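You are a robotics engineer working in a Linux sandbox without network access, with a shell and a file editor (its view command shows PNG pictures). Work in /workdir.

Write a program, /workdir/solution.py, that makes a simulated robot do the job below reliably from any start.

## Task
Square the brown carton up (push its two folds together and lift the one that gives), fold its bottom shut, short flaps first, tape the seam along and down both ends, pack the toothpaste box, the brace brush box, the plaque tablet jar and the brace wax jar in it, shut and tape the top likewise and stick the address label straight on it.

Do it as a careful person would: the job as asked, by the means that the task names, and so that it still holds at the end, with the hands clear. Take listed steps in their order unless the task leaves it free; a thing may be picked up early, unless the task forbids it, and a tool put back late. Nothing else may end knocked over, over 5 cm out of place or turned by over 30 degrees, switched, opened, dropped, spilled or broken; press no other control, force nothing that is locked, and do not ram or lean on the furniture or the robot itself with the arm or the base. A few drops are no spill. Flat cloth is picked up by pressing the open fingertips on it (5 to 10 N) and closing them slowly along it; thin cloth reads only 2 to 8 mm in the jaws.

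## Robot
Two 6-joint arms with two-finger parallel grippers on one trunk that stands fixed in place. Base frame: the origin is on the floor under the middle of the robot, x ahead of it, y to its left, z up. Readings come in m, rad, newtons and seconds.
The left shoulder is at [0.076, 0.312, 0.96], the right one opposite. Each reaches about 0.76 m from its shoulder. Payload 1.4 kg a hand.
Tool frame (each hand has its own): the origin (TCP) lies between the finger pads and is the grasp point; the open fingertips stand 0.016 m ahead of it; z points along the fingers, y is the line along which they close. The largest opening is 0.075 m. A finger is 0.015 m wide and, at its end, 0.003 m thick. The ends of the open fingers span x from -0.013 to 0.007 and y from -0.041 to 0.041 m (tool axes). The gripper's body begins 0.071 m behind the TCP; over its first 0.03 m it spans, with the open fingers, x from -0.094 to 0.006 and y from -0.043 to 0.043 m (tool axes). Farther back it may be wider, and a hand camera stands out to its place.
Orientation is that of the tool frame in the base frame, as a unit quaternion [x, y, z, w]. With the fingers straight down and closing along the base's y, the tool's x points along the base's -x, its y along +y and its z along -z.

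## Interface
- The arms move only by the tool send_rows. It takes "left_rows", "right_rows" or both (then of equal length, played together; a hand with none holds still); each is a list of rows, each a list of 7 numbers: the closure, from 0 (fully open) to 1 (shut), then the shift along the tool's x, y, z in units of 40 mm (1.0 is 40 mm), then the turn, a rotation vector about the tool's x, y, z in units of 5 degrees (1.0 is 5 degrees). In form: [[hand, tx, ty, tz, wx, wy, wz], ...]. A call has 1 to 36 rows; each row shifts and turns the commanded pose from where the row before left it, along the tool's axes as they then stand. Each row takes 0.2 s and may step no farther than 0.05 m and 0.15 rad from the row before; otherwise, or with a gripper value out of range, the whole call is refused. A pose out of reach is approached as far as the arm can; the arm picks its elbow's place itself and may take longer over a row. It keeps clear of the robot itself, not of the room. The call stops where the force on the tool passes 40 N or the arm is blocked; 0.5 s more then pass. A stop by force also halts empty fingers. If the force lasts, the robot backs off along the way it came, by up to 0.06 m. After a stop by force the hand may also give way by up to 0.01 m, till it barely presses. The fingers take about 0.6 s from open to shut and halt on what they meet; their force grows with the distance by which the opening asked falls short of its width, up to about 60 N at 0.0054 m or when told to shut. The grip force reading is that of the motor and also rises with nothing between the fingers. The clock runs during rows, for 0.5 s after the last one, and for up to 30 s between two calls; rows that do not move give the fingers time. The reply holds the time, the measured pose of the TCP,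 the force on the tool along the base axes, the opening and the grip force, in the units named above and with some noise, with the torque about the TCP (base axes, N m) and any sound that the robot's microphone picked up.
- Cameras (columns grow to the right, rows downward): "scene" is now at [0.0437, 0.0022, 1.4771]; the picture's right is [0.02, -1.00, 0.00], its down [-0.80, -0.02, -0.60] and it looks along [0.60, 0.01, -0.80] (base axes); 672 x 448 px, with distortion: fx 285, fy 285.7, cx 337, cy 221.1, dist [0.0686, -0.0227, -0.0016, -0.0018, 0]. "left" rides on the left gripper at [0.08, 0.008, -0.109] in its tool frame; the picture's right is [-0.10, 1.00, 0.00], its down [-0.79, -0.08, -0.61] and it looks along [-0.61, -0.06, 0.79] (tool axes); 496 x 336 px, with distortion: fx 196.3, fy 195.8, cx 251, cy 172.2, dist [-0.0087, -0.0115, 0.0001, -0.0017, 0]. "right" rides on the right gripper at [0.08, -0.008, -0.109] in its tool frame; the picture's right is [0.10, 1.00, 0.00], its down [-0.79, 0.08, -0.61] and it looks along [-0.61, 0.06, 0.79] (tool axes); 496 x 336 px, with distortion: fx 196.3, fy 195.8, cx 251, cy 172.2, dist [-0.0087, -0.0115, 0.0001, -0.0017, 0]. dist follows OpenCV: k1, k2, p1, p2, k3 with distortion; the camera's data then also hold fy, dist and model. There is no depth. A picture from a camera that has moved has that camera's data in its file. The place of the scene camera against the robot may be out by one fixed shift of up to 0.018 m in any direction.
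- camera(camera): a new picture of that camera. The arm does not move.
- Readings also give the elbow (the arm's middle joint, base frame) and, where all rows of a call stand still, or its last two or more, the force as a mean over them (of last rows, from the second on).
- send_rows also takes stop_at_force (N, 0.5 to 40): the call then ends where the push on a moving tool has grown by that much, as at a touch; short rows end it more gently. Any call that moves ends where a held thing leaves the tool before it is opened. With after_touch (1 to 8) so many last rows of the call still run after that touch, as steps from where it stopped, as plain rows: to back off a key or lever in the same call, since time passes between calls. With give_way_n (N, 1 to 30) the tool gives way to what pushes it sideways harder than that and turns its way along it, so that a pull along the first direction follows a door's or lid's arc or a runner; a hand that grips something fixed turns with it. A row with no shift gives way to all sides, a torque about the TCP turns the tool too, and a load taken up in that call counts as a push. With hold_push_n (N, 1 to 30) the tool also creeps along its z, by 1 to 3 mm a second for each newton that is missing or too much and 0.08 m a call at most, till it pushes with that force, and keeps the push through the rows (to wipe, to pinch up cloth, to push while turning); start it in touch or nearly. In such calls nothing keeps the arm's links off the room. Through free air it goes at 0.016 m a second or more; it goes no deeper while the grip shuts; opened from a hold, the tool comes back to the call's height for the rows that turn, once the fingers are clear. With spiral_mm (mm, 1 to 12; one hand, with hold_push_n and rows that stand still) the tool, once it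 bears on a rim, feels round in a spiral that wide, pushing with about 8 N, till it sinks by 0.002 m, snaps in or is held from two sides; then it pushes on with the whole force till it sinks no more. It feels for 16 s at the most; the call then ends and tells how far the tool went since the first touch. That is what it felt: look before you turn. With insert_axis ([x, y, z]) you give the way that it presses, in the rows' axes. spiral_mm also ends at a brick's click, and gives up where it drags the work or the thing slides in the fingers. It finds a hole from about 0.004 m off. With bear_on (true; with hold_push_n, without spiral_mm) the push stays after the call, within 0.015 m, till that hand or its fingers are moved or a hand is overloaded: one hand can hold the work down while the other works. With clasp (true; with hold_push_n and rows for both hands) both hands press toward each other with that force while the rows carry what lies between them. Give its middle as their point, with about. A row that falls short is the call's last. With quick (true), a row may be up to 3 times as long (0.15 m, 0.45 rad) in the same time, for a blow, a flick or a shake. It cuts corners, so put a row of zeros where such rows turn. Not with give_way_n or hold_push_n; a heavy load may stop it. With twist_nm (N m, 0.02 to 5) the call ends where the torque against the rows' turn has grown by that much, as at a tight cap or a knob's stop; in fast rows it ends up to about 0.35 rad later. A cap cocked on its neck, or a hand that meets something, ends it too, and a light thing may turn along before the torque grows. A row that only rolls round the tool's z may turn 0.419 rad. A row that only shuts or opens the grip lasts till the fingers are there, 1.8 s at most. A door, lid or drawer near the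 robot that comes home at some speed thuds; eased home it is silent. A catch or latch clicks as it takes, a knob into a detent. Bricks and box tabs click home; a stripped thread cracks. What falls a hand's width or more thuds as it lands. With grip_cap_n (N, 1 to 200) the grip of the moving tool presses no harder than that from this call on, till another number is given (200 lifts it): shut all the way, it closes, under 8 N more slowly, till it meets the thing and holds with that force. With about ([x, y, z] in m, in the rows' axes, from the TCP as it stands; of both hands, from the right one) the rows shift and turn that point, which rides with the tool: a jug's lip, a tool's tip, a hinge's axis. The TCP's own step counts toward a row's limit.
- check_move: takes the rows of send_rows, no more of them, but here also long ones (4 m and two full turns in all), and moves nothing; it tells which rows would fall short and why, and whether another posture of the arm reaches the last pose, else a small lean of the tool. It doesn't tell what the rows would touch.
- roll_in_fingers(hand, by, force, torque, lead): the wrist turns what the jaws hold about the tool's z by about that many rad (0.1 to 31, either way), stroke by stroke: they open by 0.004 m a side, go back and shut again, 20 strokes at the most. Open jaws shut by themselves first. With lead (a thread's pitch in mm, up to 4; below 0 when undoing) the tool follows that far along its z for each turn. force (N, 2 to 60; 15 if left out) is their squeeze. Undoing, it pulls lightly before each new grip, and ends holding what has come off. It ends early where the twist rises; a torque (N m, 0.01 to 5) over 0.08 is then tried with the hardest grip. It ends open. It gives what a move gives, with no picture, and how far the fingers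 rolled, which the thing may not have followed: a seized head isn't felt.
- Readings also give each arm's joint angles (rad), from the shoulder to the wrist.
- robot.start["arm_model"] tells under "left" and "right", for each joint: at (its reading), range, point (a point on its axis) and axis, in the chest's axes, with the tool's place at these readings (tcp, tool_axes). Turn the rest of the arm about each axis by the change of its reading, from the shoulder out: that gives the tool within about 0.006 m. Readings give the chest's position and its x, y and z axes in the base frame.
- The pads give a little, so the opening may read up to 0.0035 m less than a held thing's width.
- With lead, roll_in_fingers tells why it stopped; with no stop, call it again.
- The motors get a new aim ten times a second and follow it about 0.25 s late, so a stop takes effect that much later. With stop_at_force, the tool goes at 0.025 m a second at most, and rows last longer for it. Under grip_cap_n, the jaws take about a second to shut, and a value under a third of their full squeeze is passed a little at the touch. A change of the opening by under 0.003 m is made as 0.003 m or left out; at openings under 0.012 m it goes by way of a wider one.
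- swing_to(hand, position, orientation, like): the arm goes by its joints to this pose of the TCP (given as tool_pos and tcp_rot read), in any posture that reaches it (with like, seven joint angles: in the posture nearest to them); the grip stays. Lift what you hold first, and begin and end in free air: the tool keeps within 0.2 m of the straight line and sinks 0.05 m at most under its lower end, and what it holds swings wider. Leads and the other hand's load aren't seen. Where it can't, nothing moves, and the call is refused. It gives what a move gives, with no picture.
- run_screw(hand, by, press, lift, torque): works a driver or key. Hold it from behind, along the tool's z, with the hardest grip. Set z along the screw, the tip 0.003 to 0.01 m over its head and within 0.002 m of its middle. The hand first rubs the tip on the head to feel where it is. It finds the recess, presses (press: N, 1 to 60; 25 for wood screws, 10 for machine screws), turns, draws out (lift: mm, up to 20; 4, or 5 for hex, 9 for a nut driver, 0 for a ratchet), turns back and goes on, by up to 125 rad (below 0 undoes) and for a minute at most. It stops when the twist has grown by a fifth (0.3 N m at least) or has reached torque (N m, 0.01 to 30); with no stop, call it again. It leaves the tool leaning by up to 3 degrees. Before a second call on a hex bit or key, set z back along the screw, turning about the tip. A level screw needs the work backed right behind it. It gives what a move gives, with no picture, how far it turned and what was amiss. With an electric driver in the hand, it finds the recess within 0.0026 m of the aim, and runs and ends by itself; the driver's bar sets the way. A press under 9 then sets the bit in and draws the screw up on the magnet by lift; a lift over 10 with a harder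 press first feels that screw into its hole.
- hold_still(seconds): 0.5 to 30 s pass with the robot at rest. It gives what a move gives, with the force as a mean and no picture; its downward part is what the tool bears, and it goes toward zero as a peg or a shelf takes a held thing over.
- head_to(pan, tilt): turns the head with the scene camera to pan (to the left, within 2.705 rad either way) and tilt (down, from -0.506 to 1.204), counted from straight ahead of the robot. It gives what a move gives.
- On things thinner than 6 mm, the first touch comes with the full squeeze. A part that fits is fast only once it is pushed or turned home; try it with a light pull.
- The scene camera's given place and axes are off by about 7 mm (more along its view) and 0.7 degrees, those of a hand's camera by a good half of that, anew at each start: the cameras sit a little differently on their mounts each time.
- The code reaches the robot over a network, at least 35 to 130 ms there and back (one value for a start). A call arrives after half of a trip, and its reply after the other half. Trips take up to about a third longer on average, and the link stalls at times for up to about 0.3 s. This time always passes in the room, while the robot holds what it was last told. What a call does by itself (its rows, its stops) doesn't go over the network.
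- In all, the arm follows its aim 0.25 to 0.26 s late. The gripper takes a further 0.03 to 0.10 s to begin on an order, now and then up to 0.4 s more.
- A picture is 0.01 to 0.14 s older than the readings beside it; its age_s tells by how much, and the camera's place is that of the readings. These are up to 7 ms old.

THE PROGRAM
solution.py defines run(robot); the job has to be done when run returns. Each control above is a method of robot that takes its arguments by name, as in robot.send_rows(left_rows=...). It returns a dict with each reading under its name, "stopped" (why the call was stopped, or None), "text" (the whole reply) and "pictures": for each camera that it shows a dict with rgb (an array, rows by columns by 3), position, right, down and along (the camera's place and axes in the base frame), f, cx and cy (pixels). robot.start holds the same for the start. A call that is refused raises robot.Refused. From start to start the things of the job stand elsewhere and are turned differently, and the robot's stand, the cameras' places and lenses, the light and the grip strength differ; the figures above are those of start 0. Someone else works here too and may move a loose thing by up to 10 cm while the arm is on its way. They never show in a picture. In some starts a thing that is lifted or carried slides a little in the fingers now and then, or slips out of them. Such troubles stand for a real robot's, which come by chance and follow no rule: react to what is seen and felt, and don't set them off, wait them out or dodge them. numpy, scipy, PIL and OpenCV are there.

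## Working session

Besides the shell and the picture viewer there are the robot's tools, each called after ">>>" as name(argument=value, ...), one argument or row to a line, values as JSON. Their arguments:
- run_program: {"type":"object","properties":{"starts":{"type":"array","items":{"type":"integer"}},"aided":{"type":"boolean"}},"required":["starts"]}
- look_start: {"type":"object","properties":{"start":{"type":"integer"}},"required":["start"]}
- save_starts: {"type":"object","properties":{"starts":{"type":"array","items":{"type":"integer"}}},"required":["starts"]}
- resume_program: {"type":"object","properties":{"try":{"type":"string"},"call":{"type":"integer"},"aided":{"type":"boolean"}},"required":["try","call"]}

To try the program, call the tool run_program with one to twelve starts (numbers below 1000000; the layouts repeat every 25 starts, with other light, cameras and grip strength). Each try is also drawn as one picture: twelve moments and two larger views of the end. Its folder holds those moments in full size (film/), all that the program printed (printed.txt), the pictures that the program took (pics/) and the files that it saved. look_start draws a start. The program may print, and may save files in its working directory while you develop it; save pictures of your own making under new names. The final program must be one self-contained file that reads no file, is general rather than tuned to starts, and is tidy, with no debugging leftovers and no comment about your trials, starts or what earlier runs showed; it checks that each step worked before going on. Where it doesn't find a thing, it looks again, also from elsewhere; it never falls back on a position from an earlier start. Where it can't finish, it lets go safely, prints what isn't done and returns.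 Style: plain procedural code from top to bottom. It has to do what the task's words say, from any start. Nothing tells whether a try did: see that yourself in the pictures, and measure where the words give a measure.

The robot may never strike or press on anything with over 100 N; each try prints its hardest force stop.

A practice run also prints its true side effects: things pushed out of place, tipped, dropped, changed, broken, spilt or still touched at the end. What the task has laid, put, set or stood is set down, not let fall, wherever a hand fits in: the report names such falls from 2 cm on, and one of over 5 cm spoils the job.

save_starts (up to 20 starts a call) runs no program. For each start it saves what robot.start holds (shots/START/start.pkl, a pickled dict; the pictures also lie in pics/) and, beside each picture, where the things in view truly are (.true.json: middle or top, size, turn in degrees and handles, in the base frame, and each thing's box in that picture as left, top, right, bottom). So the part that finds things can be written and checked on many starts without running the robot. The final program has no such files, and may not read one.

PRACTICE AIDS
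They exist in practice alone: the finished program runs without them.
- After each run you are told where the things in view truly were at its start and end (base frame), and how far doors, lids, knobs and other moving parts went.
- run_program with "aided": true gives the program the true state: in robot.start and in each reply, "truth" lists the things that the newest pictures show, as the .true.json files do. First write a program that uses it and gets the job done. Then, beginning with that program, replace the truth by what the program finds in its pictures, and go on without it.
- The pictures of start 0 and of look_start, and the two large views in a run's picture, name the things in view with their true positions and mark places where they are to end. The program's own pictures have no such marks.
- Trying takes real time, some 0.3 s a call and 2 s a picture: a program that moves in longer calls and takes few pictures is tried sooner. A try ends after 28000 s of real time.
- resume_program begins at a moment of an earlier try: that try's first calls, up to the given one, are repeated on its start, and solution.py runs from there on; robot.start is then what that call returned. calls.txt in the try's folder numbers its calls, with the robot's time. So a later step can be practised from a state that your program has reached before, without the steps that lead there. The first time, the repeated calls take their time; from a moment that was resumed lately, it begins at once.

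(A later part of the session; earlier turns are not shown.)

```bash
cd /workdir; ls; wc -l dev/core.py dev/job.py
```

```text
dev
pics
runs
shots
solution.py
start0
tmp
tools
  553 dev/core.py
 1142 dev/job.py
 1695 total
```

```bash
cd /workdir; cat dev/core.py
```

```text
"""Square up a flat carton, tape its bottom, pack it, tape its top and label it.

Poses are (position, rotation matrix) in a calibrated frame in which the table top is level.
The carton's own axes are v (across the seam), u (along the seam) and w (toward the flaps being worked).
"""
import re
from contextlib import suppress
from types import SimpleNamespace

import cv2
import numpy as np
from scipy.linalg import block_diag
from scipy.ndimage import gaussian_filter1d, maximum_filter1d, uniform_filter1d
from scipy.optimize import least_squares
from scipy.spatial.transform import Rotation

S = SimpleNamespace()
SIDES = ("left", "right")
TABLE = 0.74
JAWS = 0.075
TIP = 0.016


class Trouble(Exception):
    """A step did not work out."""


def require(condition, what):
    if not condition:
        raise Trouble(what)


# ---------------------------------------------------------------- geometry

def V(*values):
    return np.array(values, float)


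X, Y, Z = np.eye(3)
DOWN = np.diag([-1.0, 1.0, -1.0])


def size(v):
    return float(np.linalg.norm(v))


def unit(v):
    return np.asarray(v, float) / size(v)


def sin(degrees):
    return np.sin(np.radians(degrees))


def cos(degrees):
    return np.cos(np.radians(degrees))


def heading(v):
    return float(np.degrees(np.arctan2(v[1], v[0])))


def wrap(degrees, period=360):
    return (degrees + period / 2) % period - period / 2


def rot(axis, degrees):
    K = np.array([[0, -axis[2], axis[1]], [axis[2], 0, -axis[0]], [-axis[1], axis[0], 0]])
    return np.eye(3) + sin(degrees) * K + (1 - cos(degrees)) * K @ K


def rz(degrees):
    return rot(Z, degrees)


def turned(vector):
    return Rotation.from_rotvec(vector, degrees=True).as_matrix()


def turn_of(R):
    return Rotation.from_matrix(R).as_rotvec(degrees=True)


def lean(azimuth, tilt, roll=0):
    """Fingers down, then tilted to point toward the azimuth, then rolled about themselves."""
    return rz(azimuth) @ rot(Y, -tilt) @ DOWN @ rz(roll)


def on_table(p, height=0.0):
    return V(p[0], p[1], TABLE + height)


def between(a, b, share, pivot):
    """A pose part way from a to b, such that the tool's point pivot goes straight."""
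    R = a[1] @ turned(share * turn_of(a[1].T @ b[1]))
    return (1 - share) * (a[0] + a[1] @ pivot) + share * (b[0] + b[1] @ pivot) - R @ pivot, R


# ---------------------------------------------------------------- the arms' kinematics

LIMITS = np.array([[-148, 173], [-88, 118], [24, 175], [-88, 88], [2, 178], [-118, 118]])
STIFFNESS = np.radians([80, 80, 80, 10, 10, 10])
MIRROR = {"left": -1, "right": 1}
UPPER_ARM, FOREARM, ELBOW_KINK = 0.264, 0.2523, 13.76


def joints(side, p, R):
    """Joint angles in degrees that put the TCP at this pose."""
    s = MIRROR[side]
    wrist = p - 0.1663 * R[:, 2] - 0.044 * R[:, 0] - V(0.06, -0.3 * s, 0.96)
    azimuth = heading(wrist)
    ahead, normal = rz(azimuth).T[:2]
    pitch = wrap(heading([R[:, 2] @ ahead, -R[2, 2]]) - 65) + 65
    below = np.cross(normal, ahead * cos(pitch) - Z * sin(pitch))
    a, b = wrist @ ahead - 0.02 - 0.074 * cos(pitch), wrist[2] + 0.074 * sin(pitch)
    bend = np.degrees(np.arccos(np.clip((a * a + b * b - UPPER_ARM ** 2 - FOREARM ** 2) / (2 * UPPER_ARM * FOREARM), -1, 1)))
    shoulder = heading([b, a]) - heading([UPPER_ARM + FOREARM * cos(bend), FOREARM * sin(bend)])
    elbow = bend + ELBOW_KINK
    return V(s * azimuth, shoulder, elbow, pitch + 90 - shoulder - elbow,
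             90 - s * np.degrees(np.arcsin(np.clip(R[:, 2] @ normal, -1, 1))),
             s * heading([R[:, 0] @ below, R[:, 0] @ np.cross(R[:, 2], below)]))


def links(side, q):
    """TCP position, TCP rotation, and a point on and the direction of each joint's axis."""
    s = MIRROR[side]
    A1 = rz(s * q[0])
    A2 = A1 @ rot(Y, q[1])
    A3 = A2 @ rot(Y, q[2] - 90)
    A4 = A3 @ rot(Y, q[3])
    A5 = A4 @ rz(s * (90 - q[4]))
    R = A5 @ rot(X, s * q[5]) @ rot(Y, 90)
    points = np.cumsum([V(0.06, -0.3 * s, 0.96), A1 @ V(0.02, 0, 0), A2 @ V(0, 0, UPPER_ARM),
                        A3 @ V(0.245, 0, 0.06), A4 @ V(0.074, 0, 0), np.zeros(3)], axis=0)
    axes = np.array([s * Z, A1[:, 1], A1[:, 1], A1[:, 1], -s * A4[:, 2], s * A5[:, 0]])
    return points[-1] + R @ V(0.044, 0, 0.1663), R, points, axes


def bent(side, p, R, change):
    """The pose after the joints have turned by a further small change."""
    q = joints(side, p, R)
    (a, A), (b, B) = links(side, q)[:2], links(side, q + change)[:2]
    return p + b - a, B @ A.T @ R


# The calibration vector: shift and turn of the scene camera, then for each arm its joint offsets,
# the shift of its foot, and shift and turn of its camera. What is known of the thing in view follows.
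FIRST = {"left": 6, "right": 21}
DOUBT = np.r_[[0.009] * 3, [0.5] * 3, np.tile(np.r_[[0.25] * 3, [2.2] * 3, [0.006] * 3, [0.0035] * 3, [0.22] * 3], 2)]
N = len(DOUBT)


def true_pose(side, p, R, x=None):
    x = (S.x if x is None else x)[FIRST[side]:]
    p, R = bent(side, p, R, x[:6])
    return p + x[6:9], R


def motor_pose(side, p, R):
    x = S.x[FIRST[side]:]
    return bent(side, p - x[6:9], R, -x[:6])


def room(side, p, R):
    """Degrees left to the nearest joint limit, with nearness to the robot's trunk counted likewise."""
    p, R = motor_pose(side, p, R)
    q = joints(side, p, R)
    camera, forearm = p + R @ V(0.088, 0, -0.118), links(side, q)[2][3]
    trunk = min(max(camera[0] - 0.18, camera[2] - 0.88), max(forearm[0] - 0.21, forearm[2] - 0.92),
                max(forearm[0] - 0.17, forearm[2] - 0.96))
    return min((q - LIMITS[:, 0]).min(), (LIMITS[:, 1] - q).min(), 500 * trunk)


def reachable(side, p, R):
    """This pose, or else the one that keeps the working point's place and leans as little as the joints' limits need."""
    def misfit(q):
        a, A = links(side, q)[:2]
        return np.r_[2000 * (a - p + (A - R) @ S.pivot[side]), turn_of(R.T @ A)]

    q, (low, high) = joints(side, p, R), (LIMITS + [2, -2]).T
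    if (low <= q).all() and (q <= high).all():
        return p, R
    return links(side, least_squares(misfit, np.clip(q, low + 1, high - 1), bounds=(low, high), max_nfev=30).x)[:2]


def loaded(side, p, R, *loads):
    """The aim at which the soft arm stands at (p, R) while it exerts the (force, point) loads."""
    points, axes = links(side, joints(side, p, R))[2:]
    torque = sum(np.cross(axes, point - points) @ force for force, point in loads)
    return bent(side, p, R, torque / STIFFNESS)


def at(side, point, R, force=None, gap=None):
    """A way point with the fingertips at a point, pushing with a force, and the jaws this far apart."""
    p = point - R[:, 2] * TIP
    if force is not None:
        p, R = loaded(side, p, R, (V(*force), point))
    return p, R, gap


# ---------------------------------------------------------------- moving

REST = {side: (V(0.24, -0.46 * s, 1.0), rz(-35 * s) @ DOWN) for side, s in MIRROR.items()}


def read_pose(side):
    return V(*S.reply[side + "_tool_pos"]), Rotation.from_quat(S.reply[side + "_tcp_rot"]).as_matrix()


def pose(side):
    return true_pose(side, *read_pose(side))


def aim(side):
    return true_pose(side, *S.aim[side])


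def tips(side):
    p, R = pose(side)
    return p + R[:, 2] * TIP


def opening(side):
    return S.reply[side + "_gripper_width"]


def short_steps(paths):
    """The paths with further poses put in wherever a step is longer than a row may be."""
    now, steps = dict(S.aim), {side: [] for side in paths}
    for stage in zip(*paths.values()):
        count = 1 + int(max(max(size(p - now[side][0]) / 0.048, size(turn_of(now[side][1].T @ R)) / 8.4)
                            for side, (p, R, _) in zip(paths, stage)))
        for side, (p, R, gap) in zip(paths, stage):
            steps[side] += [(*between(now[side], (p, R), k / count, np.zeros(3)), gap) for k in range(1, count + 1)]
            now[side] = p, R
    return steps


def play(paths, excuses=3, **options):
    """Send equally long paths of (position, rotation, gap), as the motors reckon them, for one or both hands.

    The path goes on after a row that fell a little short, and after empty fingers have brushed something.
    """
    paths = short_steps(paths)
    for first in range(0, max(map(len, paths.values())), 36):
        rows, ends = {}, {}
        for side, path in paths.items():
            p, R = S.aim[side]
            rows[side + "_rows"] = []
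            for q, Q, gap in path[first:first + 36]:
                row = [1 - gap / JAWS, *(R.T @ (q - p) / 0.04), *(turn_of(R.T @ Q) / 5)]
                rows[side + "_rows"].append([float(value) for value in row])
                p, R = q, Q
            ends[side] = (p, R), gap
        try:
            S.reply = S.robot.send_rows(**rows, **options)
        except S.robot.Refused as reason:
            raise Trouble(f"a move was refused ({reason})")
        text, stopped = S.reply["text"], S.reply["stopped"]
        S.heard += re.findall(r"\b(rip|snap)\b", text)
        cut = stopped or ("out of reach" in text and "out of reach")
        for side, (end, gap) in ends.items():
            S.aim[side], S.gap[side] = read_pose(side) if cut else end, gap
        if cut:
            short = re.search(r"row (\d+) \(.*short by ([\d.]+) m", text)
            emptied = re.search(r"row (\d+) \((\w+) hand\): the held thing left", cut)
            if excuses and short and not stopped and float(short[2]) < 0.015:
                done = int(short[1])
            elif excuses and emptied and not S.held[emptied[2]]:
                done = int(emptied[1]) - 1
            else:
                if emptied:
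                    S.held[emptied[2]] = None
                raise Trouble(f"a move was cut short ({cut})")
            return play({side: path[first + done:] or path[-1:] for side, path in paths.items()}, excuses - 1, **options)


def travel(ways, leg, wait, options):
    """Lead the hands through their way points together; leg says how one leads to the next. Jaws that hold a thing stay shut."""
    ways = {side: way if isinstance(way, list) else [way] for side, way in ways.items() if way is not None}
    now = {side: (*aim(side), S.gap[side]) for side in ways}
    paths = {side: [] for side in ways}
    for i in range(max(map(len, ways.values()))):
        legs = {}
        for side, way in ways.items():
            goal = (*way[min(i, len(way) - 1)][:2 if S.held[side] else 3], None)
            goal = tuple(old if new is None else new for old, new in zip(now[side], goal))
            legs[side], now[side] = leg(side, now[side], goal), goal
        count = max(int(steps) + 1 for steps, _ in legs.values())
        for side, (_, place) in legs.items():
            poses = [reachable(side, *motor_pose(side, *place(k / count))) for k in range(1, count + 1)]
            paths[side] += [(p, R, now[side][2]) for p, R in poses]
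    play({side: path + path[-1:] * wait for side, path in paths.items()}, **options)


def go(left=None, right=None, step=0.04, turn=7.0, wait=0, **options):
    """Straight lines of each hand's working point, by at most step metres and turn degrees a row."""
    def leg(side, a, b):
        pivot = S.pivot[side]
        shift = max(size(b[0] + b[1] @ pivot - a[0] - a[1] @ pivot), size(b[0] - a[0]))
        return max(shift / step, size(turn_of(a[1].T @ b[1])) / turn), lambda f: between(a, b, f, pivot)
    travel({"left": left, "right": right}, leg, wait, options)


def swing(left=None, right=None, wait=0, **options):
    """Straight lines in joint space, for long ways through free air."""
    def leg(side, a, b):
        q, r = joints(side, *a[:2]), joints(side, *b[:2])
        way = [links(side, q + f * (r - q))[:2] for f in np.linspace(0, 1, 9)]
        steps = max(max(size(n[0] - m[0]) / 0.043, size(turn_of(m[1].T @ n[1])) / 7.5) for m, n in zip(way, way[1:]))
        return 8 * steps, lambda f: b[:2] if f == 1 else links(side, q + f * (r - q))[:2]
    travel({"left": left, "right": right}, leg, wait, options)


def grip(side, gap, cap=200, wait=3, thing=None):
    """Move the jaws alone, and note what they hold from now on."""
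    S.held[side] = None
    try:
        go(**{side: (*aim(side), gap)}, wait=wait, grip_cap_n=cap)
    finally:
        S.held[side] = thing


def rest(*sides):
    """Straight up out of the work, then out of the scene camera's view."""
    ways = {}
    for side in sides or SIDES:
        p, R = aim(side)
        if size(p - REST[side][0]) > 0.02:
            high = [V(p[0], p[1], z) for z in np.arange(p[2], 0.985, 0.02) if room(side, V(p[0], p[1], z), R) > 0]
            ways[side] = [(high[-1] if high else p, R), REST[side]]
    if ways:
        swing(**ways)


# ---------------------------------------------------------------- seeing

def camera_pose(name, picture, x):
    p, R = V(*picture["position"]), np.array([picture["right"], picture["down"], picture["along"]], float).T
    if name == "scene":
        return p + x[:3], turned(x[3:6]) @ R
    offset, mount = S.mount[name]
    R = R @ mount.T
    p, R = true_pose(name, p - R @ offset, R, x)
    x = x[FIRST[name]:]
    return p + R @ (offset + x[9:12]), R @ turned(x[12:15]) @ mount


def develop(name, picture):
    """The undistorted picture with its camera's calibrated pose. Its log colours make shading additive."""
    K = np.array([[picture["f"], 0, picture["cx"]], [0, picture["fy"], picture["cy"]], [0, 0, 1]])
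    rgb = cv2.undistort(np.ascontiguousarray(picture["rgb"]), K, np.array(picture["dist"], float))
    p, R = camera_pose(name, picture, S.x)
    return SimpleNamespace(name=name, picture=picture, rgb=rgb, log=np.log(rgb.astype(np.float32) + 8), K=K, p=p, R=R)


def look(name):
    return develop(name, S.robot.camera(camera=name)["pictures"][name])


def pixels(view, points, camera=None):
    p, R = camera or (view.p, view.R)
    q = (points - p) @ R @ view.K.T
    return q[..., :2] / np.maximum(q[..., 2:], 1e-3)


def hidden(eye, points, quads):
    origin, a, b = quads[:, 0], quads[:, 1] - quads[:, 0], quads[:, 3] - quads[:, 0]
    normal, rays = np.cross(a, b), points - eye
    t = ((origin - eye) * normal).sum(1) / (rays @ normal.T + 1e-12)
    hit = eye + t[..., None] * rays[:, None] - origin
    s, r = (hit * a).sum(2) / (a * a).sum(1), (hit * b).sum(2) / (b * b).sum(1)
    before = (t > 0) & ((1 - t) * np.linalg.norm(rays, axis=1)[:, None] > 0.004)
    return (before & (abs(s - 0.5) < 0.52) & (abs(r - 0.5) < 0.52)).any(1)


def outline(view, shape, z, spacing):
    """Samples on the visible edges: a function giving their pixels for any z, and their normals."""
    def camera(z):
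        return view.p + z[:3], turned(z[3:6]) @ view.R

    def edges(z):
        quads = shape(z[6:])
        return quads.reshape(-1, 3), np.roll(quads, -1, 1).reshape(-1, 3)

    def place(z, ahead=0.0):
        a, b = edges(z)
        return pixels(view, a[i] + (f + ahead) * (b - a)[i], camera(z))

    (a, b), (eye, R) = edges(z), camera(z)
    counts = np.linalg.norm(a - b, axis=1) * view.K[0, 0] / np.linalg.norm((a + b) / 2 - eye, axis=1) / spacing
    counts = np.clip(counts, 1, 40).astype(int)
    i, f = np.repeat(np.arange(len(a)), counts), np.concatenate([(np.arange(k) + 0.5) / k for k in counts])[:, None]
    points, uv = a[i] + f * (b - a)[i], place(z)
    keep = ~hidden(eye, points, shape(z[6:])) & ((points - eye) @ R[:, 2] > 0.03)
    keep &= (uv > 2).all(1) & (uv < V(*view.log.shape[1::-1]) - 3).all(1)
    i, f, uv = i[keep], f[keep], uv[keep]
    keep = ~np.triu(np.linalg.norm(uv[:, None] - uv, axis=2) < 0.6 * spacing, 1).any(0)
    i, f = i[keep], f[keep]
    along = place(z, 0.01) - place(z)
    return place, along[:, ::-1] * [1, -1] / np.linalg.norm(along, axis=1)[:, None]


def edge_strength(view, uv, normal, reach, brown):
    """Edge strength at each half pixel along each sample's normal, and where a gripper hides it."""
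    across, along = np.arange(-reach - 6, reach + 6.1, 0.5), np.arange(-4, 5)
    grid = uv[:, None, None] + across[:, None, None] * normal[:, None, None] + along[:, None] * (normal[:, ::-1] * [1, -1])[:, None, None]
    colour = cv2.remap(view.log, grid.reshape(len(uv), -1, 2).astype(np.float32), None, cv2.INTER_LINEAR, borderValue=(2, 2, 2))
    colour = colour.reshape(len(uv), len(across), len(along), 3).mean(2)
    light, warmth = colour.mean(2), colour[..., 0] - colour[..., 2]
    both = np.stack([light, 2 * warmth], 2)
    steps = 2 * (gaussian_filter1d(both, 2, 1, order=1) - gaussian_filter1d(both, 5, 1, order=1))
    lines = 3.5 * gaussian_filter1d(both, 2.2, 1, order=2)
    e = np.sqrt((steps ** 2 + lines ** 2).sum(2))
    e = e / (e + 1.5 * uniform_filter1d(np.minimum(e, 0.03), 41, 1) + 0.004)
    e = e ** 3 * (e >= maximum_filter1d(e, 7, 1))
    dark = maximum_filter1d((warmth < 0.2) & (light < 4.4), 11, 1) & brown
    if brown:
        e = np.where(dark, 0.012, e * maximum_filter1d((warmth > 0.25) & (warmth < 1.0), 15, 1))
    return e[:, 12:-12], dark[:, 12:-12]


def fit(view, shape, mean, covariance, brown=True):
    """Match a shape's edges to a picture.

    The unknowns z are a shift and a turn of the camera followed by the shape's parameters. Many guesses
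    drawn from their prior climb to the nearest edges together and the best one is refined.
    """
    root, n = np.linalg.cholesky(covariance), len(mean)
    y, random = np.zeros(n), np.random.default_rng(0)
    for spread, blurs in ((1, (10, 7, 5, 3.5, 2.5, 2, 2)), (0.25, (5, 3.5, 2.5, 2, 1.5)), (0.05, (2, 1.5, 1.5))):
        z = mean + root @ y
        place, normal = outline(view, shape, z, 3.5 if view.name == "scene" else 6)
        if len(normal) < 15:
            return SimpleNamespace(z=mean, covariance=covariance, score=0, share=0, count=0)
        uv = place(z)
        J = np.stack([((place(z + 0.05 * column) - uv) * normal).sum(1) / 0.05 for column in root.T], 1)
        JJ = (J[:, :, None] * J[:, None]).reshape(len(J), -1)
        reach = int(min(2.5 * spread * np.median(np.linalg.norm(J, axis=1)) + 6, 60))
        strength, dark = edge_strength(view, uv, normal, reach, brown)
        offsets, rows = np.arange(strength.shape[1]) / 2 - reach, np.arange(len(uv))
        count = int(300 * spread)
        guesses = spread * random.normal(size=(count, n)) * random.uniform(0.2, 1.2, (count, 1))
        for blur in blurs:
            mass, moment = (2.5 * blur * gaussian_filter1d(t, blur, 1, mode="constant") for t in (strength, strength * offsets))
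            for _ in range(3):
                k = np.clip(np.rint(2 * (guesses @ J.T + reach)).astype(int), 0, len(offsets) - 1)
                near = mass[rows, k]
                weight = 1.2 * near / (near + 0.1) / blur ** 2
                information = (weight @ JJ).reshape(-1, n, n) + np.eye(n)
                pull = (weight * moment[rows, k] / (near + 1e-9)) @ J - y
                guesses = np.linalg.solve(information, pull[..., None])[..., 0]
        scores = 0.3 * np.log(1 + near / 0.1).sum(1) - ((guesses + y) ** 2).sum(1) / 2
        best = np.argmax(scores)
        y = y + guesses[best]
    seen = ~dark[rows, k[best]]
    hits = int((near[best] > 0.12)[seen].sum())
    return SimpleNamespace(z=mean + root @ y, covariance=root @ np.linalg.solve(information[best], root.T),
                           score=scores[best], share=hits / max(seen.sum(), 1), count=hits)


def follow(doubt):
    """Begin to estimate a new thing whose parameters are zero within these doubts."""
    S.x = np.r_[S.x[:N], np.zeros(len(doubt))]
    S.P = block_diag(S.P[:N, :N], np.diag(np.square(doubt)))


def sight(view, shape, brown=True):
    """Fit the followed thing in a view. The result's x and P are what the estimate would become (a Kalman step)."""
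    view.p, view.R = camera_pose(view.name, view.picture, S.x)
    H = block_diag(np.zeros((6, N)), np.eye(len(S.x) - N))
    for k in range(N):
        p, R = camera_pose(view.name, view.picture, S.x + 0.1 * DOUBT[k] * (np.arange(len(S.x)) == k))
        H[:6, k] = np.r_[p - view.p, turn_of(R @ view.R.T)] / (0.1 * DOUBT[k])
    noise = np.r_[[0.001] * 3, [0.05] * 3] if view.name == "scene" else np.r_[[0.0015] * 3, [0.25] * 3]
    prior = H @ S.P @ H.T + np.diag(np.r_[noise, np.full(len(S.x) - N, 1e-5)] ** 2)
    mean = np.r_[np.zeros(6), S.x[N:]]
    result = fit(view, shape, mean, prior, brown)
    gain = np.linalg.solve(prior, H @ S.P).T
    result.x, result.P = S.x + gain @ (result.z - mean), S.P - gain @ (prior - result.covariance) @ gain.T
    return result


def believe(result):
    S.x, S.P = result.x, (result.P + result.P.T) / 2


def begin(robot):
    S.robot, S.reply, S.heard, S.taped = robot, robot.start, [], False
    S.x, S.P = np.zeros(N), np.diag(DOUBT ** 2)
    S.aim = {side: read_pose(side) for side in SIDES}
    S.gap, S.held = dict.fromkeys(SIDES, JAWS), dict.fromkeys(SIDES)
    S.pivot = {side: TIP * Z for side in SIDES}
    S.mount, S.tint, S.home = {}, {}, None
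    S.box = carton(V(0.45, 0.03), 0, 178, lying=True)
    for side in SIDES:
        (p, R), picture = S.aim[side], robot.start["pictures"][side]
        axes = Rotation.from_matrix(np.array([picture["right"], picture["down"], picture["along"]], float).T).as_matrix()
        S.mount[side] = R.T @ (V(*picture["position"]) - p), R.T @ axes


# ---------------------------------------------------------------- the carton's shape

WIDTH, LENGTH, BOARD = 0.14, 0.2, 0.0035
HINGE = (0.0505, 0.0467)
FLAP = (0.0705, 0.072)


def panels(skew, upper, lower):
    """Middle planes of walls and flaps in the carton's axes. upper: angles of the far, left, near and right flap."""
    a, b = WIDTH / 2 * V(sin(skew), cos(skew), 0), LENGTH / 2 * Y
    corners, quads = [a - b, a + b, b - a, -a - b], []
    for i in range(4):
        edge = unit(corners[(i + 1) % 4] - corners[i])
        inward, half = V(-edge[1], edge[0], 0), HINGE[i % 2] * Z
        p, q = corners[i] - inward * BOARD / 2, corners[(i + 1) % 4] - inward * BOARD / 2
        quads.append([p - half, q - half, q + half, p + half])
        p, q = p + 0.002 * edge, q - 0.002 * edge
        for sign, angle in ((1, upper[i]), (-1, lower)):
            flap = FLAP[i % 2] * (sign * Z * cos(angle) + inward * sin(angle))
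            quads.append([p + sign * half, q + sign * half, q + sign * half + flap, p + sign * half + flap])
    return np.array(quads)


def changed(box, t):
    """The carton with its place, yaw, skew and flap angles changed by t."""
    return SimpleNamespace(c=box.c + V(t[0], t[1], 0), yaw=box.yaw + t[2], skew=box.skew + t[3],
                           upper=box.upper + t[4:8], lower=box.lower, lying=box.lying)


def carton_quads(box):
    """box.c is the middle of the face that it rests on."""
    quads = panels(box.skew, box.upper, box.lower)
    if box.lying:
        quads = (quads - quads[6].mean(0)) @ rot(Y, -90).T + Z * BOARD / 2
    else:
        quads = quads + Z * (HINGE[0] + (BOARD / 2 if box.lower else FLAP[0]))
    return quads @ rz(box.yaw).T + box.c


def carton(c, yaw, skew, upper=(0, 0, 0, 0), lower=0, lying=False):
    return SimpleNamespace(c=on_table(c), yaw=yaw, skew=skew, upper=V(*upper), lower=lower, lying=lying)


def shape_of(box):
    """The panels whose edges show, as a function of the changes t. Of a shut top only the rim shows."""
    def quads(t):
        panel = carton_quads(changed(box, t))
        if box.upper.min() < 80:
            return panel
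        walls = panel[::3] + V(0, 0, 1, 1)[:, None] * Z * (HINGE[0] + BOARD - V(*HINGE, *HINGE))[:, None, None]
        return np.r_[walls, panel[2::3][:0 if box.lower else 4], walls[None, :, 3]]
    return quads
```

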